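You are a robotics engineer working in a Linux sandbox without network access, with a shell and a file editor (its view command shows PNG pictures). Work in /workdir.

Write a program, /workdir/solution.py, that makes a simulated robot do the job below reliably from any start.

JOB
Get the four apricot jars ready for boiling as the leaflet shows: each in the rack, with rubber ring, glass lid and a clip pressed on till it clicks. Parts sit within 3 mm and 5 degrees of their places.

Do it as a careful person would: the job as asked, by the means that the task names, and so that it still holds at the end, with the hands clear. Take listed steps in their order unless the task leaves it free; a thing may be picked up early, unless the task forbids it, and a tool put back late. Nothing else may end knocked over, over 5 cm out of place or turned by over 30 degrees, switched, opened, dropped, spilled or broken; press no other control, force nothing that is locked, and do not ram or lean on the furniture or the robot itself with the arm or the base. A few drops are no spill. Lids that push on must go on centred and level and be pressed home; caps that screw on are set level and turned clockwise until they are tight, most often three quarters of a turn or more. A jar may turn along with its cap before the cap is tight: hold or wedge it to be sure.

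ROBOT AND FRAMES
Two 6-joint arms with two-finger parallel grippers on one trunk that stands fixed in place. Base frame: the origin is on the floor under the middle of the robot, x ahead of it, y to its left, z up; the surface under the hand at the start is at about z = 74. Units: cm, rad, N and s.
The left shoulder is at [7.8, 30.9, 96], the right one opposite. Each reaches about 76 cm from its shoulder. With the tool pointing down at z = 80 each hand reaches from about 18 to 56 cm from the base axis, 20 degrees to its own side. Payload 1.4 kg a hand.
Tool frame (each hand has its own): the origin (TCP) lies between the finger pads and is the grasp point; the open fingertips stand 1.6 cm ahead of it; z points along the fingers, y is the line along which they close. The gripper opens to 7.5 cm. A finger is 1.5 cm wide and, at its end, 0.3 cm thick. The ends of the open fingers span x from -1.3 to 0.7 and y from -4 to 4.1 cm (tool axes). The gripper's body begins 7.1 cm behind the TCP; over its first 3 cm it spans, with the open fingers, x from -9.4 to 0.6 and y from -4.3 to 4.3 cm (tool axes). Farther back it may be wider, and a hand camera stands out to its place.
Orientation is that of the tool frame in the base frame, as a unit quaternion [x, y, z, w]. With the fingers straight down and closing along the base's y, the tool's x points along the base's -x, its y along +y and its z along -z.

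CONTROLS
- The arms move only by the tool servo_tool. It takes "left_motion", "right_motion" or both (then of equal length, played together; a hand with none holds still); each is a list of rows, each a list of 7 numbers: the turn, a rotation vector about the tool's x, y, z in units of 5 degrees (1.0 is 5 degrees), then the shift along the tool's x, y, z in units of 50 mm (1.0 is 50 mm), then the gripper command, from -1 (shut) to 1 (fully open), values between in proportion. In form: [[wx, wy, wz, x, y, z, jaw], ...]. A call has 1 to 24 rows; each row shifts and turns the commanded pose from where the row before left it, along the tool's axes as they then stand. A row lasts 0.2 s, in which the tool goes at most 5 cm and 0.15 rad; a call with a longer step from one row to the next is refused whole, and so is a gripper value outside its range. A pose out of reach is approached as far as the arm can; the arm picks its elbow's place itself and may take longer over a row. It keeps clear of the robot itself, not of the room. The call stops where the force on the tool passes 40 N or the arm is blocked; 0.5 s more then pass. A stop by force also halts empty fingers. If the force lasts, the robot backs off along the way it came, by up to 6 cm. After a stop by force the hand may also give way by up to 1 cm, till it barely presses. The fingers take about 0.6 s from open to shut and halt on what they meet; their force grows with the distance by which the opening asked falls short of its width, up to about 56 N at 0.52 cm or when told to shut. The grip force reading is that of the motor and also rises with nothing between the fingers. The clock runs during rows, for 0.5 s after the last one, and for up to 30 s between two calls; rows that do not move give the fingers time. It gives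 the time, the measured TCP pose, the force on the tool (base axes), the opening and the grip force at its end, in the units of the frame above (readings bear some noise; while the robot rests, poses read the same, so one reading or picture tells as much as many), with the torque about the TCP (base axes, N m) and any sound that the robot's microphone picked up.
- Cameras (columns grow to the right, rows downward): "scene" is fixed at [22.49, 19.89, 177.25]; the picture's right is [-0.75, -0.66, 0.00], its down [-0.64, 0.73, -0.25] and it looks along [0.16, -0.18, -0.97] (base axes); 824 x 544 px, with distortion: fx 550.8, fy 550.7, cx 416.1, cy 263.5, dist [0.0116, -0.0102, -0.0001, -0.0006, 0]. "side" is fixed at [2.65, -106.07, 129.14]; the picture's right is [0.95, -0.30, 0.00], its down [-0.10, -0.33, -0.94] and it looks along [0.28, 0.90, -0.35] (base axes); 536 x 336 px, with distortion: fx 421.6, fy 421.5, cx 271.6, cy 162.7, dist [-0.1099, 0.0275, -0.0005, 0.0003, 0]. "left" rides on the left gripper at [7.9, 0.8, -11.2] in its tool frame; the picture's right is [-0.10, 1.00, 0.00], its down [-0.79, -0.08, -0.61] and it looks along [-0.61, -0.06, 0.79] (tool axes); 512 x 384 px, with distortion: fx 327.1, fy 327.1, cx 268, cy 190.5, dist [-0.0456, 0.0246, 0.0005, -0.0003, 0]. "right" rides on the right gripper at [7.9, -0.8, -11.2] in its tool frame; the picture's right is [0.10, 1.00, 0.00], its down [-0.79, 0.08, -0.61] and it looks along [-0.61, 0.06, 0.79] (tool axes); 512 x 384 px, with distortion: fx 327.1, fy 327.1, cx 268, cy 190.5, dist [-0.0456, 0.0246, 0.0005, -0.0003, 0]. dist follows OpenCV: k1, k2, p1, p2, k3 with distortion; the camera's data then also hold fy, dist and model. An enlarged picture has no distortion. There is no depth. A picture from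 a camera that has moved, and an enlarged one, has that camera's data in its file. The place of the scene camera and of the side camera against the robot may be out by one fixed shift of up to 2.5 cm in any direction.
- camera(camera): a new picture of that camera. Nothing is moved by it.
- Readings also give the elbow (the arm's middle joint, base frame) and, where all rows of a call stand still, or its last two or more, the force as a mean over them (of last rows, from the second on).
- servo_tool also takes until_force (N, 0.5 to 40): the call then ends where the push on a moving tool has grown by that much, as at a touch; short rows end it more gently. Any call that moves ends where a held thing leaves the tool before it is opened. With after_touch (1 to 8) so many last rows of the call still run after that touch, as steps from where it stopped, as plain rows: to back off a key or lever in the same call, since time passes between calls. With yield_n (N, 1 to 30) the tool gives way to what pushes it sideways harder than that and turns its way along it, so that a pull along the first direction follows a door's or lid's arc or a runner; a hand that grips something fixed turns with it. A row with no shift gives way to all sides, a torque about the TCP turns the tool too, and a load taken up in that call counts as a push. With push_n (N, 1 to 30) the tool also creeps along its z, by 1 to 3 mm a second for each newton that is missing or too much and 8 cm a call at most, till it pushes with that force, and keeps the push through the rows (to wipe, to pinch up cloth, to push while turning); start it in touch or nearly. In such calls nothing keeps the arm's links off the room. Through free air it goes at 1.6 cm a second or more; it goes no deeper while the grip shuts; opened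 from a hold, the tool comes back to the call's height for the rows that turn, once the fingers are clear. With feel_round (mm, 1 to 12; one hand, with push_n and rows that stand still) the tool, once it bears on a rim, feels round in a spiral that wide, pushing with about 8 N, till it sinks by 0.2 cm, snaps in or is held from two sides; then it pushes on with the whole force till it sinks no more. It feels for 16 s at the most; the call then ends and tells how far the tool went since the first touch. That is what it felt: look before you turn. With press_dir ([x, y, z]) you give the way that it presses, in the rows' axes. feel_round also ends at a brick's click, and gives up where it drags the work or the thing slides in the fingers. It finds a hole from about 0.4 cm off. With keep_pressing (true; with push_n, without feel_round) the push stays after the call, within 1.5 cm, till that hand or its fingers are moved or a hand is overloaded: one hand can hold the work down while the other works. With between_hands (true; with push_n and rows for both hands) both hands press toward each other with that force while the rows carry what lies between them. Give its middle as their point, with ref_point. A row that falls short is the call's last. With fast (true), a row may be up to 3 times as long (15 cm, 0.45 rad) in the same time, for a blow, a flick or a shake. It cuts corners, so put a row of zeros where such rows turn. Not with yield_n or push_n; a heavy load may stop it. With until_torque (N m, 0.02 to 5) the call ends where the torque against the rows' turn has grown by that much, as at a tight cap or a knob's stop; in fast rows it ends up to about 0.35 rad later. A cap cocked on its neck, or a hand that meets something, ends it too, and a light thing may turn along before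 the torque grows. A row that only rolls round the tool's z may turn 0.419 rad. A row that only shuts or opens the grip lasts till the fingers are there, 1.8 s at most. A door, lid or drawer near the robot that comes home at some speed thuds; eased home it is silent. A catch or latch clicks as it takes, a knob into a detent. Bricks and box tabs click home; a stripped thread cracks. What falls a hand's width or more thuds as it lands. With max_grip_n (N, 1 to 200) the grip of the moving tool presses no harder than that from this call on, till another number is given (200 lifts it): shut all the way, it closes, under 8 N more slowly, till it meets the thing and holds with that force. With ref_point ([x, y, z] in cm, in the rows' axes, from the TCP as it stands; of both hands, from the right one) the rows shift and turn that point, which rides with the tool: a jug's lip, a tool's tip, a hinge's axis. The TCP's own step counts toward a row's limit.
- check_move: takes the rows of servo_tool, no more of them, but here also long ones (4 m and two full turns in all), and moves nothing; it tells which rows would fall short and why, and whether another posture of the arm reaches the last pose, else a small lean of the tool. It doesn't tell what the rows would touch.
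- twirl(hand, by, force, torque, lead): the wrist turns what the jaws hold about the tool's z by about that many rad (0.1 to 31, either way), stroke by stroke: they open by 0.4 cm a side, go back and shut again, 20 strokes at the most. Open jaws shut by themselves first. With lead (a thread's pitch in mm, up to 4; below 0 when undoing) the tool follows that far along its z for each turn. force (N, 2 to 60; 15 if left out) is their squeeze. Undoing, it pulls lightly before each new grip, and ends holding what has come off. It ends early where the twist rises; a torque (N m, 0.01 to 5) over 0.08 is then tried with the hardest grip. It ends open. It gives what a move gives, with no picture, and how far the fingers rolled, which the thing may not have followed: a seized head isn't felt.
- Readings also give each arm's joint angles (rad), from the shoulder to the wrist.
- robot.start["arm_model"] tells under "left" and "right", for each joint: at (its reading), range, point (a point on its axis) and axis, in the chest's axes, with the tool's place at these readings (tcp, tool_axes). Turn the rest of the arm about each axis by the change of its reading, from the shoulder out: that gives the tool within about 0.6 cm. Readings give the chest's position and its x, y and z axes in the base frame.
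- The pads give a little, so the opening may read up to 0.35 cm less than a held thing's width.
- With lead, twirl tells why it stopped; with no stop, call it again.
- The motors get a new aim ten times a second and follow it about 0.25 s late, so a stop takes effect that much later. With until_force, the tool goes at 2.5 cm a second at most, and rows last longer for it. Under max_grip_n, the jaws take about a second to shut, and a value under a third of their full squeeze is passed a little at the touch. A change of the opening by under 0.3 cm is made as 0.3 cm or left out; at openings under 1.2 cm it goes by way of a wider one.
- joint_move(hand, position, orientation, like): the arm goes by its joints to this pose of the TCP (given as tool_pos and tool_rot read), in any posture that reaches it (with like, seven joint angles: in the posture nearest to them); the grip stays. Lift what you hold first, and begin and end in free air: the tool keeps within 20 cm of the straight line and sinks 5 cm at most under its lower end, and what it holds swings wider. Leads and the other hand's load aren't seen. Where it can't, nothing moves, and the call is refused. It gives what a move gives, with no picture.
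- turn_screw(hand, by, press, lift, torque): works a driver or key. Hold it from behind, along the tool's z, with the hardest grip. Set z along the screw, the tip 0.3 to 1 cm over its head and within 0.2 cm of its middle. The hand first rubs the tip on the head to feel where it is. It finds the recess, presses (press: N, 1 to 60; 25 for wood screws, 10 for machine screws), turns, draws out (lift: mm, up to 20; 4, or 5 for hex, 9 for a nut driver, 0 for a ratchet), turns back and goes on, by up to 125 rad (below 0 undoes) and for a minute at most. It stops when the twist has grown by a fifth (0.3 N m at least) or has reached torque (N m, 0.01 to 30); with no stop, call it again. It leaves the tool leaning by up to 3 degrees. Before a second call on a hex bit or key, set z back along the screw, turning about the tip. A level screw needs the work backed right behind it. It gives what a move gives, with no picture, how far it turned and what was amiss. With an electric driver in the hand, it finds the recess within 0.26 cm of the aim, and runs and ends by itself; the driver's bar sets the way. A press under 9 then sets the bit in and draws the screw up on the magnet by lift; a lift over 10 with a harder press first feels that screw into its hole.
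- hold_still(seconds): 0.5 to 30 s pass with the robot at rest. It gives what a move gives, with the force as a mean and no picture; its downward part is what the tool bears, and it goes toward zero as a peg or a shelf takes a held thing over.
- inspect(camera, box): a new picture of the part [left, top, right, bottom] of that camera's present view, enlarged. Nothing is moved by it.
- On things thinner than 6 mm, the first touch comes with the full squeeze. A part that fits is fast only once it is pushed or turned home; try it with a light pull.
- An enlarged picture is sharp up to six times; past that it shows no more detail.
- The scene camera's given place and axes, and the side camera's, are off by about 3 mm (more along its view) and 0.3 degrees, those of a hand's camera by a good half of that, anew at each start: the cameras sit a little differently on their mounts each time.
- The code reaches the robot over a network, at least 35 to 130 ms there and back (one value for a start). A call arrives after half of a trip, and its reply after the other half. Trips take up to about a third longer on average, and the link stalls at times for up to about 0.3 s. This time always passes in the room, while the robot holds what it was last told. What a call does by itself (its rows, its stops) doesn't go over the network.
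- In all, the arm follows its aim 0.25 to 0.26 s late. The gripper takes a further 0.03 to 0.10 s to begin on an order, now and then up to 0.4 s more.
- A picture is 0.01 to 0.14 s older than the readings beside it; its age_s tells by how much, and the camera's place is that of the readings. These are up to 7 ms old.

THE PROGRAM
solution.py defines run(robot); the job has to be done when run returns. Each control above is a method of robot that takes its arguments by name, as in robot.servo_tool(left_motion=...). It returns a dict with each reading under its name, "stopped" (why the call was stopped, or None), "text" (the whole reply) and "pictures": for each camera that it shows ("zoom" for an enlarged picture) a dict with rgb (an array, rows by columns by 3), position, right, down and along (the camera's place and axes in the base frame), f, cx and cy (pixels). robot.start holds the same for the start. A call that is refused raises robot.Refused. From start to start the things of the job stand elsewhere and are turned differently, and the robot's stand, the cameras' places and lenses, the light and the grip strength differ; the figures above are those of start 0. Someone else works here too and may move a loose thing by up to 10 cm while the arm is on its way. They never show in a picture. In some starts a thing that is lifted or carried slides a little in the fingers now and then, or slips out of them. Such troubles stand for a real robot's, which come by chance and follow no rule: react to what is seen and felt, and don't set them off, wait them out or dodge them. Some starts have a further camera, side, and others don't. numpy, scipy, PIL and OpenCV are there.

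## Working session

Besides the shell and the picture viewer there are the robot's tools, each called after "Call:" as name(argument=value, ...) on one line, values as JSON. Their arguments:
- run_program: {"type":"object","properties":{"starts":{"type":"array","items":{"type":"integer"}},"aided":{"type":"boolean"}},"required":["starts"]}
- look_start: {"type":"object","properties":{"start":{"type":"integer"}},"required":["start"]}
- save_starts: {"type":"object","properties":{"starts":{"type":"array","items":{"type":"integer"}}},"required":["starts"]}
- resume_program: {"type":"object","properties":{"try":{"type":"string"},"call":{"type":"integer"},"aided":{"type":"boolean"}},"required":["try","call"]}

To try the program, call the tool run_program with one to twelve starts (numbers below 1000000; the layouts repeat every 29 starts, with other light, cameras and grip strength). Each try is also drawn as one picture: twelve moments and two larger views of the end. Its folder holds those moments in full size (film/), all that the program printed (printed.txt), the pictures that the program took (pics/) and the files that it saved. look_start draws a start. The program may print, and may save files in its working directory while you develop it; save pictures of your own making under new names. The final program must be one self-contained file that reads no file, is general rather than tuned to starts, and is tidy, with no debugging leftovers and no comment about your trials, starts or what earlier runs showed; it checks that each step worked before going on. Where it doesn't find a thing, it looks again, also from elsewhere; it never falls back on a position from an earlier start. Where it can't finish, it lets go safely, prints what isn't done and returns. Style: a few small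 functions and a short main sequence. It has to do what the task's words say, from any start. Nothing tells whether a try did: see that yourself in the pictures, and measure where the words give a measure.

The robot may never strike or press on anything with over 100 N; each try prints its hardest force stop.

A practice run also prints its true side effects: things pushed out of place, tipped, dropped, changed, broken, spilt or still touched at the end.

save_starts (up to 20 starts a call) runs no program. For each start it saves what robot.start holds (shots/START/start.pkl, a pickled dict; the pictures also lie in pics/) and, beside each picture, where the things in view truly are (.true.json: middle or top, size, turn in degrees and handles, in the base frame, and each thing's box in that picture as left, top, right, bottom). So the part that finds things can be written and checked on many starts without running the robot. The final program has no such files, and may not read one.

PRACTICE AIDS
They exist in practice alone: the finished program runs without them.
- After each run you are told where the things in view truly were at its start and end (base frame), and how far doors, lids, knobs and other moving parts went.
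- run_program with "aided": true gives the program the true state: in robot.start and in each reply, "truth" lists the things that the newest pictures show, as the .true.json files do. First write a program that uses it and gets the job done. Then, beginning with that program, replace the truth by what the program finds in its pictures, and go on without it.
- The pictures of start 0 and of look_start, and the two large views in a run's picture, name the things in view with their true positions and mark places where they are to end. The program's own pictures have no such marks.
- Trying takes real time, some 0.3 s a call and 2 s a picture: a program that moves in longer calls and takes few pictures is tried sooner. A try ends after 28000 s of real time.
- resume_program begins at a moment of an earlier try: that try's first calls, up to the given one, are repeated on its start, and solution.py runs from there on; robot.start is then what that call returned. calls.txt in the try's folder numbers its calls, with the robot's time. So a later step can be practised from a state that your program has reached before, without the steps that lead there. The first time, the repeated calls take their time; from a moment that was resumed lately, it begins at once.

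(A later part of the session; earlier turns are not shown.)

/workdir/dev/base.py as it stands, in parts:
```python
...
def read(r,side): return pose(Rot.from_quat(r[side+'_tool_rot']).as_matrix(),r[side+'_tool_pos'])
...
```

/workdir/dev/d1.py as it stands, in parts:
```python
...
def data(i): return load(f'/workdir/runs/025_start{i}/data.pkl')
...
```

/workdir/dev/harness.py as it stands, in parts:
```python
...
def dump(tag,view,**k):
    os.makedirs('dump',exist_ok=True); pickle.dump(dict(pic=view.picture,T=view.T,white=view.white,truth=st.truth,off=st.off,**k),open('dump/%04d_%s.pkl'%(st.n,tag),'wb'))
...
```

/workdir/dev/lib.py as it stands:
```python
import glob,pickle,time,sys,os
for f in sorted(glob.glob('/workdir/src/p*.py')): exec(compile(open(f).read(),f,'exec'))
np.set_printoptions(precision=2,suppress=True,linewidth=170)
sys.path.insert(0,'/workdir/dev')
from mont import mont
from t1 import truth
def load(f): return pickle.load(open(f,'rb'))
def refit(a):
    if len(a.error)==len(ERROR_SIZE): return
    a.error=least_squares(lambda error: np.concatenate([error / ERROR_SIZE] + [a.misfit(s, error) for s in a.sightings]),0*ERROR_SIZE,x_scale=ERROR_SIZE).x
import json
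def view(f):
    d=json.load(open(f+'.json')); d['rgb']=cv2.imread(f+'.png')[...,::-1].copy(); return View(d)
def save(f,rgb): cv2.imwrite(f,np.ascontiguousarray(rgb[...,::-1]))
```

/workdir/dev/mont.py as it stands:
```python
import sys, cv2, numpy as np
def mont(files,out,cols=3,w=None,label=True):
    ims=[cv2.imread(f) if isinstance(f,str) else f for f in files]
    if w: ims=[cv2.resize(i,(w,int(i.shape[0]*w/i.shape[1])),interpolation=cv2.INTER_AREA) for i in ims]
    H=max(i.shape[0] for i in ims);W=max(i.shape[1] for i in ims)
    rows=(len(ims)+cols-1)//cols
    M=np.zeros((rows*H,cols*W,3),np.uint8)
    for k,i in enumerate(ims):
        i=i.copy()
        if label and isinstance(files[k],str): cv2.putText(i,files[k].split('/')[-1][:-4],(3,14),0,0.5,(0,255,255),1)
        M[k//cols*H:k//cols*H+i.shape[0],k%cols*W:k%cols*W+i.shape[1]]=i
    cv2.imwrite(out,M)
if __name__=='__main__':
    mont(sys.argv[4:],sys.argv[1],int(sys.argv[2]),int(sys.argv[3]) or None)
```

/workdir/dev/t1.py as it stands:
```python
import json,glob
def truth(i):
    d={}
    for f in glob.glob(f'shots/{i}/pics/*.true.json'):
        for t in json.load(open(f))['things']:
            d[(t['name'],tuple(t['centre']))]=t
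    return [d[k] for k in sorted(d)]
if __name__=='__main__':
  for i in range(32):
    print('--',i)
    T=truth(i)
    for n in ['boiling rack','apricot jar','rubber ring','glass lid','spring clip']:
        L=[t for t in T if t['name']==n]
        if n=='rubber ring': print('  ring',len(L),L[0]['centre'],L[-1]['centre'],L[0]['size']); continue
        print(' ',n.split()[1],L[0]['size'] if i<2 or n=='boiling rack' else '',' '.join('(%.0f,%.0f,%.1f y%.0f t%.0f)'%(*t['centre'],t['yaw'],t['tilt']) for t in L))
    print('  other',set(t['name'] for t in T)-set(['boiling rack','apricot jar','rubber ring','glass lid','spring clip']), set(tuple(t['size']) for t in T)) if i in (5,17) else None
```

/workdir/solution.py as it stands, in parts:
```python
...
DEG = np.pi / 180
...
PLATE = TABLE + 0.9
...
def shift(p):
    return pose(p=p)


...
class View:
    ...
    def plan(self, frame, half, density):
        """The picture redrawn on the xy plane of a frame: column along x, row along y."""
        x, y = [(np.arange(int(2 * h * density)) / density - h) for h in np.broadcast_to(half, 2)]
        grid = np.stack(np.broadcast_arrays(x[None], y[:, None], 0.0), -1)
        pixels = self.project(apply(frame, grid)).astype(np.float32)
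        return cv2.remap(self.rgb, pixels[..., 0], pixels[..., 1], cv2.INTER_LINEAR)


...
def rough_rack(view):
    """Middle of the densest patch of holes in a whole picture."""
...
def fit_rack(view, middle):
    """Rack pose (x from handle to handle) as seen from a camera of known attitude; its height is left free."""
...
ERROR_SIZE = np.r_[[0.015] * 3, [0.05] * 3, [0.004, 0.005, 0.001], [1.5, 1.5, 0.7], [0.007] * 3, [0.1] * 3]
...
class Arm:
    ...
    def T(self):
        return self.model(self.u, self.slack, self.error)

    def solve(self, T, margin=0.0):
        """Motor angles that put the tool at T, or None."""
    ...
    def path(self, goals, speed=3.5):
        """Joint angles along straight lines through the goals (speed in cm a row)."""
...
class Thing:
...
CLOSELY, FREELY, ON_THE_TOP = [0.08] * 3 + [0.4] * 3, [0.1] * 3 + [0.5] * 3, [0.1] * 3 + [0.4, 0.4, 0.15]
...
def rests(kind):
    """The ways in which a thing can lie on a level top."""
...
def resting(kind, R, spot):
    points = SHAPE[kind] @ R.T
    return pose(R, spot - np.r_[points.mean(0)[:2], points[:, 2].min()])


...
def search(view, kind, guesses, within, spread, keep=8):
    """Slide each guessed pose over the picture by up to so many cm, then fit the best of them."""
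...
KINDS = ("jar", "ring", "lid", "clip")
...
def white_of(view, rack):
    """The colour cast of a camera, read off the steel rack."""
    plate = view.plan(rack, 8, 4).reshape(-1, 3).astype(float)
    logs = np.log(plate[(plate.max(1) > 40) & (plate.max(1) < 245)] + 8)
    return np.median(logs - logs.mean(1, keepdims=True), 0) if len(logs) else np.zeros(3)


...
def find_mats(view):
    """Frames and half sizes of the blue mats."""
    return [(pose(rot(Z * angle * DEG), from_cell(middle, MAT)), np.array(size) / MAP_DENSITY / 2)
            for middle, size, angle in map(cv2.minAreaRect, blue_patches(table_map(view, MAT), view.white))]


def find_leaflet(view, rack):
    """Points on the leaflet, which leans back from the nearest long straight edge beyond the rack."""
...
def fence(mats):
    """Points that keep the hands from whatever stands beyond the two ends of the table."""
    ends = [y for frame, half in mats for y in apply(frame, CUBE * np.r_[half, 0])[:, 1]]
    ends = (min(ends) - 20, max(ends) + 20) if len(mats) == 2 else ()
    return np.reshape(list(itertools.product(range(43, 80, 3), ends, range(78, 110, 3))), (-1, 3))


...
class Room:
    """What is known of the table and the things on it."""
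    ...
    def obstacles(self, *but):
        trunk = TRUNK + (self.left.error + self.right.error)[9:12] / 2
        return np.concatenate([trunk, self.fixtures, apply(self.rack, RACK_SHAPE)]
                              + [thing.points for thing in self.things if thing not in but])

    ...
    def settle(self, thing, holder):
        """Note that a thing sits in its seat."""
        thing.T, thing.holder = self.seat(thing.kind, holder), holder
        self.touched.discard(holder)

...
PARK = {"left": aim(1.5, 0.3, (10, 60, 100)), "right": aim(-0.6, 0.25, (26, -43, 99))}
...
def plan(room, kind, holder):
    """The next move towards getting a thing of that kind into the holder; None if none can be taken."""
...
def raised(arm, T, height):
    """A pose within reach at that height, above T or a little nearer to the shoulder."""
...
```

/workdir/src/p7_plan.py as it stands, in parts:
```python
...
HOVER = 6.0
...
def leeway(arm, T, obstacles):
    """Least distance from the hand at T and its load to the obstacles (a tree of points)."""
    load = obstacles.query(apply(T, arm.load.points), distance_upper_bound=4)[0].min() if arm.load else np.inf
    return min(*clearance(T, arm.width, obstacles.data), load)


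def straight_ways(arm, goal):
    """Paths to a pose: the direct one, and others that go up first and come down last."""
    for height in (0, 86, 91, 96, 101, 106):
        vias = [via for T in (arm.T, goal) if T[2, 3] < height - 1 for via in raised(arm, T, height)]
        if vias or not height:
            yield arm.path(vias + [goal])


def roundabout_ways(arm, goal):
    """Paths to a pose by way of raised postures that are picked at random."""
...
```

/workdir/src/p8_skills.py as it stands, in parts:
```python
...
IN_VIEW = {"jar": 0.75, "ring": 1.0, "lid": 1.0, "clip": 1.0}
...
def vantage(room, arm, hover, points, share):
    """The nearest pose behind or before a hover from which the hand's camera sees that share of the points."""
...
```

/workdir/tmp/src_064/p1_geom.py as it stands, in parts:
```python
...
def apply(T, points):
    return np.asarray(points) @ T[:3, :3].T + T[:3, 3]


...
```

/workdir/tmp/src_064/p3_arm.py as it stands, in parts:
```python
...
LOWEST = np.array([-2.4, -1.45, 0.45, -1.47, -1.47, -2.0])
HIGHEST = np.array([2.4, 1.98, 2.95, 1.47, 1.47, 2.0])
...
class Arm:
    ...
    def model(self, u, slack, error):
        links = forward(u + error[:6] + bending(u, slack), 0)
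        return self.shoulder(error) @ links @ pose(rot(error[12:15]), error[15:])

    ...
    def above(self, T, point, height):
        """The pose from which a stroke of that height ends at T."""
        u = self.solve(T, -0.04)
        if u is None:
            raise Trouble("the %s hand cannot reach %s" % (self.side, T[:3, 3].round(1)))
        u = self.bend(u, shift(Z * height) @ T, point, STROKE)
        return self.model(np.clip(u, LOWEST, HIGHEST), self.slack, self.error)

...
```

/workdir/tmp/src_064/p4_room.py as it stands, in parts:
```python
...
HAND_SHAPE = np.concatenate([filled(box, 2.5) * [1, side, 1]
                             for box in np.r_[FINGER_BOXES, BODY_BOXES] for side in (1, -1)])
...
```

```bash
cd /workdir && sed -n 1883,1997p solution.py; sed -n 650,690p solution.py; sed -n 930,955p solution.py; sed -n 1003,1030p solution.py
cat > tmp/r36.py <<'EOF'
import sys; sys.path.insert(0,'/workdir/dev')
from lib import *
D='runs/070_start1036/pics/'
class Rob: pass
rb=Rob()
import glob,os
sp='shots/21/start.pkl' if os.path.exists('shots/21/start.pkl') else 'shots/11/start.pkl'
print(sp); rb.start=load(sp); r=Room(rb)
fs=sorted(glob.glob(D+'0[01]*_*.png'))
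sc=[f[:-4] for f in fs if 'scene' in f][1:]; zs=[f[:-4] for f in fs if 'zoom' in f]
w=view(sc[0]); mid=rough_rack(w); rack=fit_rack(view(zs[0]),mid)
lift=PLATE-rack[2,3]; white=white_of(w,rack); r.rack=shift(Z*lift)@rack
def V(f):
    v=view(f); v.T=shift(Z*lift)@v.given; v.white=white; return v
w=V(sc[1]); r.mats=find_mats(w); r.fixtures=np.r_[find_leaflet(w,r.rack),fence(r.mats)]
off=np.r_[r.rack[:2,3]-(52.7,20.6),0]; print('off',off,'lift',lift,'leaflet foot',r.fixtures[0],r.fixtures[24]); print(r.mats)
for h in range(4):
    for k in KINDS[:3+(h<3)]:
        t=Thing(k,np.eye(4)); r.things.append(t); r.settle(t,h)
out=[]
for n in (770,771,776,777):
    v=V(D+'%d_zoom'%n); spot=np.array([67.5,-15.9,74])+off
    try:
        th=search(v,'clip',[resting('clip',R,spot) for R in rests('clip')],2.5,ON_THE_TOP)
    except Exception as e: print(n,e); continue
    print(n,th.score,th.middle-off,th.tilt/DEG,th.foot,th.T[:3,:3].ravel()); out.append(th)
for a in (r.left,r.right): a.error[9:12]=off; a.u=a.solve(PARK[a.side])
for o in (r.scene,r.left,r.right): o.robot=None
pickle.dump((r,out),open('tmp/r36.pkl','wb'))
th=max(out,key=lambda t:t.score); r.things.append(th); arm=r.right; obs=r.obstacles(th)
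m=plan(r,'clip',3); print(m)
EOF
time dev/py tmp/r36.py
```

```text
def install(room, arm, holder):
    """Put the load in its seat and check that it sits there. If it lies askew it counts as loose."""
    goal = seat_load(room, arm, holder)
    thing = release(room, arm)
    if thing.kind != "clip":
        travel(room, arm, vantage(room, arm, arm.T, thing.points, IN_VIEW[thing.kind]))
        leaning = [resting(thing.kind, R, Thing(thing.kind, goal).foot) for R in rests(thing.kind)[:9]]
        seen = locate(arm, thing.kind, goal, 1.5, leaning)
        if seen is None:
            raise Trouble("a %s is not where it was put" % thing.kind)
        thing.T = seen.T
    if thing.kind == "clip" or sits(thing, goal, 0.8 if thing.kind == "jar" else 0.4):
        room.settle(thing, holder)


def advance(room, kind, holder):
    """Make one move towards getting a thing of that kind into the holder."""
    if not room.loose(kind):
        room.failures.clear()
        raise Trouble("no %s is in sight" % kind)
    if kind in ("ring", "lid") and any(straighten(room, thing, holder) for thing in room.loose(kind)):
        return
    move = plan(room, kind, holder)
    if move is None:
        return draw_nearer(room, room.loose(kind)[0])
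    park(room, move.arm.other)
    if not pick(room, move.arm, move.thing, move.grip):
        return
    arm, goals = (move.arm, move.goals) if move.goals else (room.left, hand_over(room, holder))
    if norm(goals[0][:3, 3] - room.seat(kind, holder)[:3, 3]) < 1:
        install(room, arm, holder)
    else:
        set_down(room, arm, goals)


def clear_hand(room, arm):
    """Get a hand empty and out of the way."""
    if arm.T[2, 3] < 92:
        arm.jaws(arm.asked)
        rise(arm, 6.5)
    if arm.load and arm.width < arm.grip.widths[0]:
        arm.load = None
    if arm.load:
        with contextlib.suppress(Trouble):
            check_load(arm)
        put_aside(room, arm)
    park(room, arm)


def clear_hands(room):
    """Clear the right hand first, unless the left one is in its way."""
    with contextlib.suppress(Trouble):
        clear_hand(room, room.right)
    clear_hand(room, room.left)
    clear_hand(room, room.right)


def put_aside(room, arm):
    """Set the load down on a free spot, as near as may be to where it came from."""
    load = arm.load
    lie = [rot(Z * yaw) @ R for yaw in YAWS for R in LYING[load.kind]]
    for spot in itertools.islice(free_spots(room, load, arm.source.middle[:2]), 20):
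        rating, goal = best_goal(room, arm, load, load.T, arm.grip.opening, [resting(load.kind, R, spot) for R in lie])
        if rating > -np.inf:
            travel(room, arm, arm.above(goal @ inv(load.T), load.T[:3, 3], 4))
            arm.stroke(goal @ inv(load.T), load.T[:3, 3], speed=0.7)
            release(room, arm)
            return
    raise Trouble("there is no place for the %s in the %s hand" % (load.kind, arm.side))


# ---------------------------------------------------------------- the job

PATIENCE = 24


def open_steps(room):
    """What is left to do, in the leaflet's order; the far holders come first."""
    far = np.zeros(len(HOLDERS)) if room.rack is None else norm(apply(room.rack, HOLDERS) - room.left.base, axis=1)
    return [(kind, holder) for level, kind in enumerate(KINDS) for holder in np.argsort(-far).tolist()
            if len(room.stack(holder)) <= level]


def get_ready(room):
    """With the hands empty and parked, find the things; get to know the arms if that is not done yet."""
    clear_hands(room)
    room.left.go(OUT_OF_SIGHT)
    room.survey()
    park(room, room.left)
    for arm in (room.left, room.right):
        if len(arm.sightings) < 4:
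            calibrate(room, arm)
    look_around(room)


def run(robot):
    room, ready, tries = Room(robot), False, collections.Counter()
    setbacks = (Trouble, robot.Refused, ValueError)
    while open_steps(room) and tries[open_steps(room)[0]] < PATIENCE:
        step = open_steps(room)[0]
        room.unease = 0.04 * min(tries[step], 10)
        tries[step] += 1
        try:
            if ready:
                advance(room, *step)
            else:
                get_ready(room)
            ready = True
        except setbacks as trouble:
            print(trouble)
            ready = False
    with contextlib.suppress(*setbacks):
        clear_hands(room)
    left = ["%s in holder %d" % (kind, holder + 1) for kind, holder in open_steps(room)]
    print("Not done: " + ", ".join(left) if left else "All four jars are ready for boiling.")
    return norm(apart[:2]) < 1.5 + sum(part.kind != "clip" for part in (thing, other))


def clearance(T, opening, obstacles):
    """Least distance from the fingers and from the rest of the hand at T to the obstacle points."""
    near = (obstacles - T[:3, 3]) @ T[:3, :3]
    near = near[norm(near - [-2, 0, -10], axis=1) < 24]
    near[:, 1] = np.abs(near[:, 1])
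    boxes = np.r_[FINGER_BOXES + Y * opening / 2, BODY_BOXES]
    outside = np.maximum(boxes[:, :1] - near, near - boxes[:, 1:])
    gaps = (norm(np.maximum(outside, 0), axis=2) + np.minimum(outside.max(2), 0)).min(1, initial=9)
    up = T[2, :3]
    lowest = T[2, 3] + np.minimum(BODY_BOXES[:, 0] * up, BODY_BOXES[:, 1] * up)[:, [0, 2]].sum(1)
    lowest -= BODY_BOXES[:, 1, 1] * abs(up[1])
    return gaps[:4].min(), min(gaps[4:].min(), lowest.min() - MAT + 0.4)


# ---------------------------------------------------------------- fitting outlines to pictures

# Round edges: radius, height, and which way the two faces beside the edge look (0: seen through glass).
ROUND_EDGES = {
    "jar": [(1.94, 8.4, 0, 0), (1.94, 6.5, 0, 0), (2.87, 7.5, 1, 1), (2.87, 7.0, 1, -1), (2.38, 6.2, 1, 0),
            (2.38, 0.5, 1, -1), (2.77, 0.1, 1, -1)],
    "ring": [(RIM, 0.15, 1, 1), (RIM, -0.15, 1, -1), (RING_HOLE, 0.15, -1, 1), (RING_HOLE, -0.15, -1, -1)],
    "lid": [(2.85, 0.6, 1, 1), (2.85, -0.6, 1, -1), (2.26, 0.6, 0, 0), (2.36, 0.2, 0, 0), (0.77, 0.65, 0, 0)],
}
WALLS = {"jar": [(2.77, 0.4, 6.3), (2.38, 0.5, 6.2)], "ring": [], "lid": [(2.85, -0.5, 0.5)]}
# Cylinders (radius, low, high) whose outlines run just inside and just outside a thing's colour.
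PAINT = {"jar": [(2.0, 1.0, 5.8), (2.9, -0.1, 6.8)], "ring": [(2.62, 0.05, 0.1), (3.25, -0.2, 0.2)],
         "lid": [(2.5, 0.3, 0.6), (3.3, -0.6, 0.6)]}
EDGE_LENGTH = {"jar": 60, "ring": 50, "lid": 50, "clip": 30, "fingers": 12}
SHARP_EDGES = {
    "clip": ([polyline(CLIP + Y * y, 0.35) for y in (-STRIP, STRIP)]
             + [polyline([fold - Y * STRIP, fold + Y * STRIP], 0.55) for fold in CLIP]),
    "fingers": [polyline(finger, 0.15) for finger in FINGERS],
}
# How far a fit may turn (rad) and shift (cm) its guess.
CLOSELY, FREELY, ON_THE_TOP = [0.08] * 3 + [0.4] * 3, [0.1] * 3 + [0.5] * 3, [0.1] * 3 + [0.4, 0.4, 0.15]
RANDOM = np.random.default_rng(0)


            for middle, size, angle in map(cv2.minAreaRect, blue_patches(table_map(view, MAT), view.white))]


def find_leaflet(view, rack):
    """Points on the leaflet, which leans back from the nearest long straight edge beyond the rack."""
    half, density, lines = np.array([11.0, 42.0]), 4, []
    for yaw in np.arange(-16, 17) * DEG:
        frame = pose(rot(Z * yaw), (rack[0, 3] + 22, rack[1, 3], TABLE))
        grey = np.log(np.float32(view.plan(frame, half, density)).mean(2) + 8)
        step = cv2.dilate(np.abs(cv2.blur(cv2.Sobel(grey, cv2.CV_32F, 1, 0), (1, 5))), np.ones((1, 2)))
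        cover = cv2.blur(ramp(step, 0.1, 0.25), (1, 40 * density), borderType=cv2.BORDER_CONSTANT)
        _, score, _, place = cv2.minMaxLoc(cover - np.float32(0.015 * np.arange(cover.shape[1]) / density))
        lines.append((score, frame @ shift(np.r_[np.array(place) / density - half, 0])))
    foot = max(lines, key=lambda line: line[0])[1]
    return apply(foot, [(0.45 * z, y, z) for z in np.arange(0, 30, 1.8) for y in np.arange(-22, 23, 1.8)])


def fence(mats):
    """Points that keep the hands from whatever stands beyond the two ends of the table."""
    ends = [y for frame, half in mats for y in apply(frame, CUBE * np.r_[half, 0])[:, 1]]
    ends = (min(ends) - 20, max(ends) + 20) if len(mats) == 2 else ()
    return np.reshape(list(itertools.product(range(43, 80, 3), ends, range(78, 110, 3))), (-1, 3))


def table_top(rgb, white):
    """Which cells of a map show the pale table, a mat, or something on them."""
class Room:
    """What is known of the table and the things on it."""

    def __init__(self, robot):
        self.scene, self.left, self.right = SceneCamera(robot), Arm(robot, "left"), Arm(robot, "right")
        self.left.other, self.right.other = self.right, self.left
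        self.rack, self.things, self.mats, self.pegs, self.fixtures = None, [], [], [], np.zeros((0, 3))
        self.failures, self.touched, self.unease = collections.deque(maxlen=6), set(), 0.0

    def floor(self, points):
        """Height of whatever lies flat under the points."""
        heights = np.full(np.shape(points)[:-1], TABLE)
        for frame, half in self.mats:
            heights[(np.abs((points - frame[:3, 3]) @ frame[:3, :2]) < half).all(-1)] = MAT
        heights[norm((points - self.rack[:3, 3])[..., :2], axis=-1) < 11.3] = PLATE
        return heights

    def obstacles(self, *but):
        trunk = TRUNK + (self.left.error + self.right.error)[9:12] / 2
        return np.concatenate([trunk, self.fixtures, apply(self.rack, RACK_SHAPE)]
                              + [thing.points for thing in self.things if thing not in but])

    def stack(self, holder):
        return [thing for thing in self.things if thing.holder == holder]

    def due(self, holder):
        """The kind of thing that comes next in a holder; None when it is complete."""
        return (*KINDS, None)[len(self.stack(holder))]
shots/21/start.pkl
off [-1.71  0.25  0.  ] lift -0.459928538724796 leaflet foot [72.2  -5.42 74.  ] [71.45 37.77 74.  ]
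[(array([[ 0.  , -1.  ,  0.  , 48.83],
       [ 1.  ,  0.  ,  0.  , 43.75],
       [ 0.  ,  0.  ,  1.  , 74.8 ],
       [ 0.  ,  0.  ,  0.  ,  1.  ]]), array([ 8.92, 15.33])), (array([[ 1.  ,  0.  ,  0.  , 48.83],
       [ 0.  ,  1.  ,  0.  , -5.92],
       [ 0.  ,  0.  ,  1.  , 74.8 ],
       [ 0.  ,  0.  ,  0.  ,  1.  ]]), array([15.33,  9.58]))]
770 -1.3922598218761987e-06 [ 69.87 -13.47  75.49] 67.91176641813942 [ 68.16 -13.22  73.99] [ 1.   -0.    0.    0.    0.38 -0.93  0.    0.93  0.38]
771 0.5979984519803451 [ 67.08 -15.6   75.31] 75.2012594377864 [ 65.38 -15.36  74.01] [-0.58  0.21 -0.79 -0.82 -0.15  0.55 -0.    0.97  0.26]
776 -1.3417476610276366e-06 [ 69.89 -13.46  74.8 ] 89.98427946102386 [ 68.19 -13.21  74.  ] [ 1. -0.  0.  0.  0. -1.  0.  1.  0.]
777 0.5831562540760276 [ 67.06 -15.59  75.37] 75.24125891472349 [ 65.35 -15.34  74.07] [-0.58  0.21 -0.79 -0.82 -0.15  0.56 -0.01  0.97  0.25]
Move(rating=np.float64(2.1435816977244704), arm=<lib.Arm object at 0x7fa8b633e850>, thing=<lib.Thing object at 0x7fa8b5ba62d0>, grip=Grip(T=array([[ 0.8 , -0.  , -0.61,  0.57],
       [-0.56, -0.39, -0.73,  1.06],
       [-0.24,  0.92, -0.31,  0.32],
       [ 0.  ,  0.  ,  0.  ,  1.  ]]), pad=array([0.05, 0.  , 1.  ]), opening=2.3, force=25, widths=(0.05, 1.5)), goals=None, goal=None)
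real	0m2.972s
user	0m2.641s
sys	0m0.240s
```

```bash
cd /workdir && cat > tmp/r36b.py <<'EOF'
import sys; sys.path.insert(0,'/workdir/dev')
from lib import *
r,out=pickle.load(open('tmp/r36.pkl','rb'))
th=out[1]; r.things.append(th)
print('PARK',PARK['right'], r.right.u, LOWEST, HIGHEST)
for k in range(12):
    r.unease=0.04*min(k,10)
    m=plan(r,'clip',3)
    if m is None: print(k,None); continue
    arm=m.arm; T=th.T@m.grip.T
    hover=arm.above(T,m.grip.pad,HOVER); goal=vantage(r,arm,hover,th.points,IN_VIEW['clip'])
    obstacles = cKDTree(np.r_[r.obstacles(), apply(arm.other.T, HAND_SHAPE)])
    print(k,arm.side,m.goals is None,'grip u',arm.solve(T,-9),'goal',goal[:3,3],'z',goal[:3,2],'lee',leeway(arm,goal,obstacles),leeway(arm,hover,obstacles), 'start',leeway(arm,arm.T,obstacles))
    for path in straight_ways(arm,goal):
        Ts=[arm.model(u, arm.slack, arm.error) for a, b in zip([arm.u] + path, path) for u in ((a + b) / 2, b)]
        gaps = np.array([leeway(arm, T, obstacles) for T in Ts]); i=gaps.argmin()
        near=obstacles.data[obstacles.query(apply(Ts[i],HAND_SHAPE))[1][obstacles.query(apply(Ts[i],HAND_SHAPE))[0].argmin()]]
        print('   ',len(path),round(gaps.min(),2),i,len(gaps),Ts[i][:3,3],near)
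    n=0;ok=0
    for path in roundabout_ways(arm,goal):
        gaps = np.array([leeway(arm, arm.model(u, arm.slack, arm.error), obstacles) for a, b in zip([arm.u] + path, path) for u in ((a + b) / 2, b)])
        n+=1; ok+=gaps.min() >= min(0.6, gaps[0], gaps[-1]) - 0.3
    print('   round',n,ok)
    if k>=3: break
EOF
time dev/py tmp/r36b.py
```

```text
PARK [[ -0.8    0.56   0.2   26.  ]
 [  0.55   0.83  -0.14 -43.  ]
 [ -0.25   0.    -0.97  99.  ]
 [  0.     0.     0.     1.  ]] [-0.54 -0.12  1.89  1.12  0.02  0.05] [-2.4  -1.45  0.45 -1.47 -1.47 -2.  ] [2.4  1.98 2.95 1.47 1.47 2.  ]
0 right True grip u [ 0.18  1.26  0.78  0.52 -0.36 -0.72] goal [ 64.76 -15.64  82.52] z [ 0.46  0.44 -0.77] lee 1.858307879320549 1.858307879320549 start 6.153101760261509
    23 -1.4 21 46 [ 44.18 -30.13  91.35] [ 46.  -35.5 108. ]
    26 -1.19 17 52 [ 39.65 -33.33  94.49] [ 43.  -35.5 105. ]
    28 -1.04 20 56 [ 41.75 -31.28  95.56] [ 46.  -35.5 105. ]
    30 -1.09 20 60 [ 41.74 -31.29  97.76] [ 43.  -35.5 108. ]
    34 -0.95 24 68 [ 42.04 -31.67 101.08] [ 43.  -35.5 108. ]
    39 -0.39 30 78 [ 42.04 -31.66 106.08] [ 43.  -35.5 108. ]
   round 24 3
1 right True grip u [ 0.18  1.26  0.78  0.52 -0.36 -0.72] goal [ 64.76 -15.64  82.52] z [ 0.46  0.44 -0.77] lee 1.858307879320549 1.858307879320549 start 6.153101760261509
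    23 -1.4 21 46 [ 44.18 -30.13  91.35] [ 46.  -35.5 108. ]
    26 -1.19 17 52 [ 39.65 -33.33  94.49] [ 43.  -35.5 105. ]
    28 -1.04 20 56 [ 41.75 -31.28  95.56] [ 46.  -35.5 105. ]
    30 -1.09 20 60 [ 41.74 -31.29  97.76] [ 43.  -35.5 108. ]
    34 -0.95 24 68 [ 42.04 -31.67 101.08] [ 43.  -35.5 108. ]
    39 -0.39 30 78 [ 42.04 -31.66 106.08] [ 43.  -35.5 108. ]
   round 31 2
2 right True grip u [ 0.18  1.26  0.78  0.52 -0.36 -0.72] goal [ 64.76 -15.64  82.52] z [ 0.46  0.44 -0.77] lee 1.858307879320549 1.858307879320549 start 6.153101760261509
    23 -1.4 21 46 [ 44.18 -30.13  91.35] [ 46.  -35.5 108. ]
    26 -1.19 17 52 [ 39.65 -33.33  94.49] [ 43.  -35.5 105. ]
    28 -1.04 20 56 [ 41.75 -31.28  95.56] [ 46.  -35.5 105. ]
    30 -1.09 20 60 [ 41.74 -31.29  97.76] [ 43.  -35.5 108. ]
    34 -0.95 24 68 [ 42.04 -31.67 101.08] [ 43.  -35.5 108. ]
    39 -0.39 30 78 [ 42.04 -31.66 106.08] [ 43.  -35.5 108. ]
   round 18 2
3 right True grip u [ 0.18  1.26  0.78  0.52 -0.36 -0.72] goal [ 64.76 -15.64  82.52] z [ 0.46  0.44 -0.77] lee 1.858307879320549 1.858307879320549 start 6.153101760261509
    23 -1.4 21 46 [ 44.18 -30.13  91.35] [ 46.  -35.5 108. ]
    26 -1.19 17 52 [ 39.65 -33.33  94.49] [ 43.  -35.5 105. ]
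    28 -1.04 20 56 [ 41.75 -31.28  95.56] [ 46.  -35.5 105. ]
    30 -1.09 20 60 [ 41.74 -31.29  97.76] [ 43.  -35.5 108. ]
    34 -0.95 24 68 [ 42.04 -31.67 101.08] [ 43.  -35.5 108. ]
    39 -0.39 30 78 [ 42.04 -31.66 106.08] [ 43.  -35.5 108. ]
   round 24 5
real	0m3.365s
user	0m3.324s
sys	0m0.040s
```

```bash
cd /workdir && grep -l "no clear way" runs/0[5-7]*/printed.txt; ls -d runs/*start21 runs/*start1007 runs/*start50 2>/dev/null; tail -3 runs/*start1007/printed.txt; sed -n 1112,1136p solution.py; grep -n "^PARK" -A2 solution.py
cat > tmp/r36c.py <<'EOF'
import sys; sys.path.insert(0,'/workdir/dev')
from lib import *
rng=np.random.default_rng(1)
for k in range(14):
    r,out=pickle.load(open('tmp/r36.pkl','rb'))
    th=out[1+2*(k%2)]; r.things.append(th)
    for a in (r.left,r.right):
        e=rng.normal(0,1,18)*ERROR_SIZE; e[9:12]*=0.3; a.error+=e
        a.u=a.solve(PARK[a.side])
    r.unease=0.04*rng.integers(0,10)
    m=plan(r,'clip',3)
    if m is None: print(k,None); continue
    arm=m.arm; T=th.T@m.grip.T
    hover=arm.above(T,m.grip.pad,HOVER); goal=vantage(r,arm,hover,th.points,IN_VIEW['clip'])
    obstacles = cKDTree(np.r_[r.obstacles(), apply(arm.other.T, HAND_SHAPE)])
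    def G(path): return np.array([leeway(arm, arm.model(u, arm.slack, arm.error), obstacles) for a, b in zip([arm.u] + path, path) for u in ((a + b) / 2, b)])
    def ok(path):
        g=G(path); return g.min() >= min(0.6, g[0], g[-1]) - 0.3
    s=[ok(p) for p in straight_ways(arm,goal)]; ro=[ok(p) for p in roundabout_ways(arm,goal)]
    print(k,m.goals is None,arm.solve(goal,-9),'raised',len(raised(arm,goal,92)),'straight',sum(s),'round',sum(ro),len(ro))
EOF
time dev/py tmp/r36c.py
```

```text
runs/070_start1036/printed.txt
runs/025_start21
runs/062_start1007
    def survey(self):
        """Find the rack, the mats, the leaflet and the loose things anew. The arms have to be parked."""
        former = [thing for thing in self.things if thing.holder is None and not self.beneath(thing.middle)]
        self.things = [thing for thing in self.things if thing.holder is not None]
        self.find_rack()
        if not self.mats:
            self.mats = find_mats(self.scene.wide)
            self.fixtures = np.r_[find_leaflet(self.scene.wide, self.rack), fence(self.mats)]
        for holder in self.touched:
            kind = self.due(holder)
            self.identify(self.scene, [kind], Thing(kind, self.seat(kind, holder)).foot - Z * (kind == "ring"))
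        for thing in former:
            if self.missing(thing.kind):
                self.identify(self.scene, [thing.kind], np.r_[thing.middle[:2], self.floor(thing.middle)])
        self.scan(self.scene, self.scene.wide, 3)


# ---------------------------------------------------------------- choosing grips and ways

# A grip: the tool's pose in the thing's frame, the point between the pads that counts, the opening
# for the approach, the squeeze, and the openings at which the thing is held properly.
Grip = collections.namedtuple("Grip", "T pad opening force widths")
Move = collections.namedtuple("Move", "rating arm thing grip goals goal")
HOVER = 6.0
YAWS = np.arange(0, 360, 15) * DEG
1138:PARK = {"left": aim(1.5, 0.3, (10, 60, 100)), "right": aim(-0.6, 0.25, (26, -43, 99))}
1139-OUT_OF_SIGHT = aim(2.1, 0.3, (-10, 61, 100))
1140-# Where the hands may meet: x, y, z, and the thing's tilt (degrees) about the line along which the left hand shuts.
0 True [ 0.19  1.21  0.67  0.69 -0.44 -0.77] raised 1 straight 0 round 3 24
1 True [ 0.21  1.16  0.74  0.7  -0.33 -0.72] raised 1 straight 0 round 2 32
2 True [ 0.17  1.15  0.79  0.55 -0.26 -0.72] raised 1 straight 0 round 3 18
3 True [ 0.19  1.17  0.76  0.58 -0.34 -0.73] raised 1 straight 0 round 6 24
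4 True [ 0.16  1.07  0.93  0.41 -0.39 -0.69] raised 1 straight 0 round 2 22
5 True [ 0.16  1.15  0.81  0.62 -0.35 -0.64] raised 1 straight 0 round 5 29
6 True [ 0.16  1.2   0.69  0.66 -0.35 -0.73] raised 1 straight 0 round 5 24
7 True [ 0.2   1.15  0.79  0.6  -0.26 -0.73] raised 1 straight 0 round 3 22
8 True [ 0.19  1.07  0.89  0.59 -0.33 -0.7 ] raised 1 straight 0 round 6 22
9 True [ 0.2   1.12  0.84  0.56 -0.27 -0.76] raised 1 straight 0 round 8 19
10 True [ 0.17  1.16  0.79  0.59 -0.41 -0.74] raised 1 straight 0 round 2 19
11 True [ 0.17  1.14  0.8   0.58 -0.39 -0.72] raised 1 straight 0 round 6 25
12 True [ 0.18  1.11  0.8   0.52 -0.44 -0.73] raised 1 straight 0 round 6 29
13 True [ 0.16  1.13  0.86  0.46 -0.33 -0.72] raised 1 straight 0 round 0 22
real	0m10.492s
user	0m10.436s
sys	0m0.048s
```

```bash
cd /workdir && cat > tmp/r36c.py <<'EOF'
import sys; sys.path.insert(0,'/workdir/dev')
from lib import *
from multiprocessing import Pool
def one(k):
    rng=np.random.default_rng(k)
    r,out=pickle.load(open('tmp/r36.pkl','rb'))
    th=out[1+2*(k%2)]; r.things.append(th)
    d=np.array([-0.25*k,0,0])
    for a in (r.left,r.right):
        e=rng.normal(0,1,18)*ERROR_SIZE; e[9:12]=d; a.error+=e
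        a.u=a.solve(PARK[a.side]); a.width=2.3
    r.unease=0.04*rng.integers(0,10)
    m=plan(r,'clip',3)
    if m is None: return (k,None)
    arm=m.arm; T=th.T@m.grip.T
    hover=arm.above(T,m.grip.pad,HOVER); goal=vantage(r,arm,hover,th.points,IN_VIEW['clip'])
    obstacles = cKDTree(np.r_[r.obstacles(), apply(arm.other.T, HAND_SHAPE)])
    def G(path): return np.array([leeway(arm, arm.model(u, arm.slack, arm.error), obstacles) for a, b in zip([arm.u] + path, path) for u in ((a + b) / 2, b)])
    def ok(path):
        g=G(path); return g.min() >= min(0.6, g[0], g[-1]) - 0.3
    s=[ok(p) for p in straight_ways(arm,goal)]; ro=[ok(p) for _ in range(2) for p in roundabout_ways(arm,goal)]
    return (k,arm.side,m.goals is None,arm.solve(goal,-9),goal[:3,3],'raised',len(raised(arm,goal,92)),'straight',sum(s),'round',sum(ro),len(ro))
with Pool(4) as p:
    for x in p.map(one,range(16)): print(*x)
EOF
nproc; time dev/py tmp/r36c.py; dev/py - <<'EOF'
import json,glob
for f in sorted(glob.glob('/workdir/runs/070_start1036/pics/*_right.json'))[-2:]+sorted(glob.glob('/workdir/runs/070_start1036/film/*.json'))[-2:]:
    print(f,open(f).read()[:400])
EOF
ls runs/070_start1036/film | tail; cat runs/062_start1007/printed.txt
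```

```text
2
0 right True [ 0.18  1.13  0.79  0.53 -0.32 -0.73] [ 64.76 -15.64  82.52] raised 1 straight 1 round 14 47
1 right True [ 0.19  1.21  0.67  0.69 -0.44 -0.77] [ 64.74 -15.64  82.58] raised 1 straight 1 round 13 46
2 right True [ 0.17  1.2   0.67  0.65 -0.38 -0.75] [ 64.77 -15.66  82.51] raised 1 straight 1 round 13 46
3 right True [ 0.16  1.2   0.68  0.57 -0.38 -0.7 ] [ 64.74 -15.62  82.58] raised 1 straight 1 round 13 46
4 right True [ 0.16  1.15  0.87  0.51 -0.46 -0.69] [ 64.73 -15.71  82.46] raised 1 straight 0 round 0 45
5 right True [ 0.17  1.14  0.87  0.44 -0.43 -0.67] [ 64.71 -15.69  82.52] raised 1 straight 0 round 0 46
6 right True [ 0.15  1.16  0.79  0.55 -0.45 -0.73] [ 64.73 -15.73  82.46] raised 1 straight 0 round 0 40
7 right True [ 0.19  1.2   0.79  0.53 -0.36 -0.71] [ 64.71 -15.69  82.52] raised 1 straight 0 round 0 41
8 right True [ 0.17  1.21  0.69  0.55 -0.34 -0.73] [ 64.73 -15.71  82.46] raised 1 straight 0 round 0 51
9 right True [ 0.16  1.2   0.67  0.57 -0.36 -0.82] [ 64.7  -15.69  82.52] raised 1 straight 0 round 0 46
10 right True [ 0.16  1.25  0.62  0.67 -0.39 -0.75] [ 64.73 -15.71  82.46] raised 1 straight 0 round 0 47
11 right True [ 0.15  1.29  0.54  0.72 -0.47 -0.67] [ 64.71 -15.71  82.52] raised 1 straight 0 round 0 52
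12 right False [0.18 1.06 0.94 0.52 0.16 0.97] [ 61.77 -17.39  82.3 ] raised 1 straight 1 round 12 50
13 right False [0.16 1.07 0.92 0.48 0.05 0.88] [ 61.75 -17.37  82.37] raised 1 straight 0 round 10 43
14 right False [0.21 1.1  0.87 0.52 0.15 0.94] [ 61.77 -17.39  82.3 ] raised 1 straight 1 round 8 40
15 right False [0.17 1.13 0.88 0.63 0.13 0.91] [ 61.75 -17.37  82.37] raised 1 straight 1 round 12 50
/workdir/runs/070_start1036/pics/000_right.json {"position": [24.27, -9.26, 107.1], "right": [-0.1169, 0.9931, -0.0061], "down": [0.7801, 0.0955, 0.6184], "along": [0.6148, 0.0675, -0.7859], "f": 327.1, "cx": 268.0, "cy": 190.5, "fy": 327.1, "dist": [-0.0456, 0.0246, 0.0005, -0.0003, 0], "model": "radial", "age_s": 0.05}
02_95s.png
03_172s.png
04_272s.png
05_425s.png
06_612s.png
07_764s.png
08_943s.png
09_999s.png
10_1031s.png
11_1058s.png
real	0m10.982s
user	0m20.803s
sys	0m0.103s
```

```bash
cd /workdir && cat > tmp/r36d.py <<'EOF'
import sys; sys.path.insert(0,'/workdir/dev')
from lib import *
for k in (3,5,9):
    rng=np.random.default_rng(k)
    r,out=pickle.load(open('tmp/r36.pkl','rb'))
    th=out[1+2*(k%2)]; r.things.append(th)
    d=np.array([-0.25*k,0,0])
    for a in (r.left,r.right):
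        e=rng.normal(0,1,18)*ERROR_SIZE; e[9:12]=d; a.error+=e
        a.u=a.solve(PARK[a.side]); a.width=2.3
    r.unease=0.04*rng.integers(0,10)
    m=plan(r,'clip',3)
    arm=m.arm; T=th.T@m.grip.T
    hover=arm.above(T,m.grip.pad,HOVER); goal=vantage(r,arm,hover,th.points,IN_VIEW['clip'])
    obstacles = cKDTree(np.r_[r.obstacles(), apply(arm.other.T, HAND_SHAPE)])
    print(k,'goal',goal[:3,3],goal[:3,2],leeway(arm,goal,obstacles))
    for h in (86,91,92,96,101,106):
        for v in raised(arm,goal,h):
            q=obstacles.query(apply(v,HAND_SHAPE)); print('  ',h,v[:3,3],v[:3,2],round(leeway(arm,v,obstacles),2),obstacles.data[q[1][q[0].argmin()]])
    for path in list(straight_ways(arm,goal))+list(roundabout_ways(arm,goal))[:8]:
        Ts=[arm.model(u, arm.slack, arm.error) for a, b in zip([arm.u] + path, path) for u in ((a + b) / 2, b)]
        gaps = np.array([leeway(arm, T, obstacles) for T in Ts]); i=gaps.argmin()
        q=obstacles.query(apply(Ts[i],HAND_SHAPE))
        print('      ',round(gaps.min(),2),i,len(gaps),Ts[i][:3,3],obstacles.data[q[1][q[0].argmin()]])
EOF
dev/py tmp/r36d.py
```

```text
3 goal [ 64.74 -15.62  82.58] [ 0.46  0.44 -0.77] 1.8809459061032574
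   86 [ 64.74 -15.62  86.  ] [ 0.46  0.44 -0.77] 1.94 [ 58.  -35.5 105. ]
   91 [ 61.82 -16.33  91.  ] [ 0.46  0.44 -0.77] 2.39 [ 55.  -35.5 108. ]
   92 [ 61.82 -16.33  92.  ] [ 0.46  0.44 -0.77] 2.99 [ 55.  -35.5 108. ]
   96 [ 64.74 -15.62  96.  ] [ 0.6   0.47 -0.65] 3.81 [ 58.  -35.5 108. ]
   101 [ 58.91 -17.05 101.  ] [ 0.46  0.44 -0.77] 4.88 [ 52.  -35.5 105. ]
   106 [ 64.74 -15.62 106.  ] [ 0.71  0.5  -0.49] 6.18 [ 55.  -35.5 105. ]
       -1.27 21 46 [ 44.03 -30.6   91.39] [ 43.  -35.5  99. ]
       -1.2 18 52 [ 40.61 -33.03  94.14] [ 43.  -35.5 108. ]
       -0.67 17 56 [ 38.46 -34.02  96.26] [ 43.  -35.5 102. ]
       -0.89 18 62 [ 39.7  -33.69  98.04] [ 43.  -35.5 108. ]
       -0.08 22 68 [ 38.37 -33.54 101.07] [ 43.  -35.5 108. ]
       0.88 29 78 [ 40.66 -32.99 106.12] [ 43.  -35.5 108. ]
       -0.97 15 66 [ 44.7  -34.57  99.38] [ 46.  -35.5 108. ]
       -1.36 24 68 [ 49.74 -34.08 100.22] [ 46.  -35.5 108. ]
       1.79 59 66 [ 62.77 -16.1   88.94] [ 55.  -35.5 108. ]
       -1.22 35 66 [ 44.25 -33.99  98.64] [ 46.  -35.5 105. ]
       -1.14 41 72 [ 44.67 -33.39  99.73] [ 43.  -35.5 102. ]
       -2.93 43 68 [ 55.08 -29.94  92.71] [ 43.  -35.5  96. ]
       -2.12 52 76 [ 54.85 -26.82  94.78] [ 46.  -35.5  99. ]
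       1.79 69 76 [ 62.77 -16.1   88.94] [ 55.  -35.5 108. ]
5 goal [ 64.71 -15.69  82.52] [ 0.5   0.5  -0.71] 0.8506343683088863
   86 [ 64.71 -15.69  86.  ] [ 0.5   0.5  -0.71] 1.1 [ 58.  -35.5 102. ]
   91 [ 64.71 -15.69  91.  ] [ 0.5   0.5  -0.71] 0.67 [ 58.  -35.5 108. ]
   92 [ 61.79 -16.4   92.  ] [ 0.5   0.5  -0.71] 0.58 [ 55.  -35.5 108. ]
   96 [ 61.79 -16.4   96.  ] [ 0.5   0.5  -0.71] 2.93 [ 58.  -35.5 108. ]
   101 [ 64.71 -15.69 101.  ] [ 0.62  0.53 -0.57] 5.03 [ 58.  -35.5 108. ]
   106 [ 64.71 -15.69 106.  ] [ 0.72  0.56 -0.42] 5.82 [ 58.  -35.5 105. ]
       -1.26 22 48 [ 44.25 -30.29  91.28] [ 46.  -35.5 108. ]
       -1.16 18 54 [ 39.91 -33.33  94.37] [ 43.  -35.5 105. ]
       -0.79 17 58 [ 38.85 -34.04  96.38] [ 43.  -35.5 108. ]
       -0.6 20 62 [ 40.81 -32.12  97.79] [ 46.  -35.5 108. ]
       -0.65 22 68 [ 39.86 -33.34 101.04] [ 43.  -35.5 105. ]
       0.06 70 80 [ 64.73 -15.69  92.47] [ 55.  -35.5 108. ]
       -3.76 52 84 [ 52.09 -42.14  92.65] [ 46.  -35.5 108. ]
       -2.74 44 72 [ 58.57 -30.56  94.64] [ 46.  -35.5  96. ]
       -0.78 31 98 [ 17.93 -21.63  96.29] [ 10.39 -32.95 104.  ]
       0.03 68 76 [ 62.39 -16.25  90.09] [ 55.  -35.5 108. ]
       0.03 68 76 [ 62.39 -16.25  90.09] [ 55.  -35.5 108. ]
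       -3.45 52 72 [ 58.99 -23.86  94.21] [ 58.  -35.5 105. ]
       -1.03 55 80 [ 50.68 -24.77 101.82] [ 43.  -35.5 108. ]
       -1.61 44 64 [ 59.71 -25.35  97.07] [ 52.  -35.5 105. ]
9 goal [ 64.7  -15.69  82.52] [ 0.5   0.5  -0.71] 0.8777799059889426
   86 [ 64.7  -15.69  86.  ] [ 0.5   0.5  -0.71] 1.13 [ 58.  -35.5 102. ]
   91 [ 61.79 -16.4   91.  ] [ 0.5   0.5  -0.71] 0.13 [ 55.  -35.5 108. ]
   92 [ 61.79 -16.4   92.  ] [ 0.5   0.5  -0.71] 0.6 [ 55.  -35.5 108. ]
   96 [ 64.7  -15.69  96.  ] [ 0.62  0.53 -0.57] 1.75 [ 55.  -35.5 108. ]
   101 [ 58.88 -17.11 101.  ] [ 0.5   0.5  -0.71] 4.51 [ 52.  -35.5 105. ]
   106 [ 64.7  -15.69 106.  ] [ 0.72  0.56 -0.42] 5.82 [ 58.  -35.5 105. ]
       -1.3 21 46 [ 44.06 -29.93  91.24] [ 46.  -35.5 108. ]
       -1.06 17 52 [ 39.52 -33.13  94.4 ] [ 43.  -35.5 105. ]
       -0.72 18 56 [ 39.53 -32.64  95.93] [ 43.  -35.5 108. ]
       -0.54 17 60 [ 39.51 -33.16  97.89] [ 43.  -35.5 108. ]
       -0.06 59 68 [ 62.31 -16.27  90.13] [ 55.  -35.5 108. ]
       0.1 66 76 [ 64.72 -15.68  92.48] [ 55.  -35.5 108. ]
       -3.46 42 64 [ 62.09 -23.82  96.12] [ 49.  -35.5 108. ]
       -0.98 39 66 [ 57.44 -27.75 103.41] [ 43.  -35.5 105. ]
       -3.68 42 64 [ 60.42 -28.01  92.9 ] [ 58.  -35.5 108. ]
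       -0.47 22 60 [ 47.98 -33.37 104.7 ] [ 46.  -35.5 108. ]
       0.02 84 92 [ 62.39 -16.25  90.09] [ 55.  -35.5 108. ]
       -1.26 43 66 [ 53.88 -23.    98.13] [ 52.  -35.5 108. ]
       -0.6 51 78 [ 43.77 -20.94  94.21] [ 43.  -35.5 105. ]
       -2.89 40 62 [ 58.52 -26.26  94.08] [ 49.  -35.5 108. ]
```

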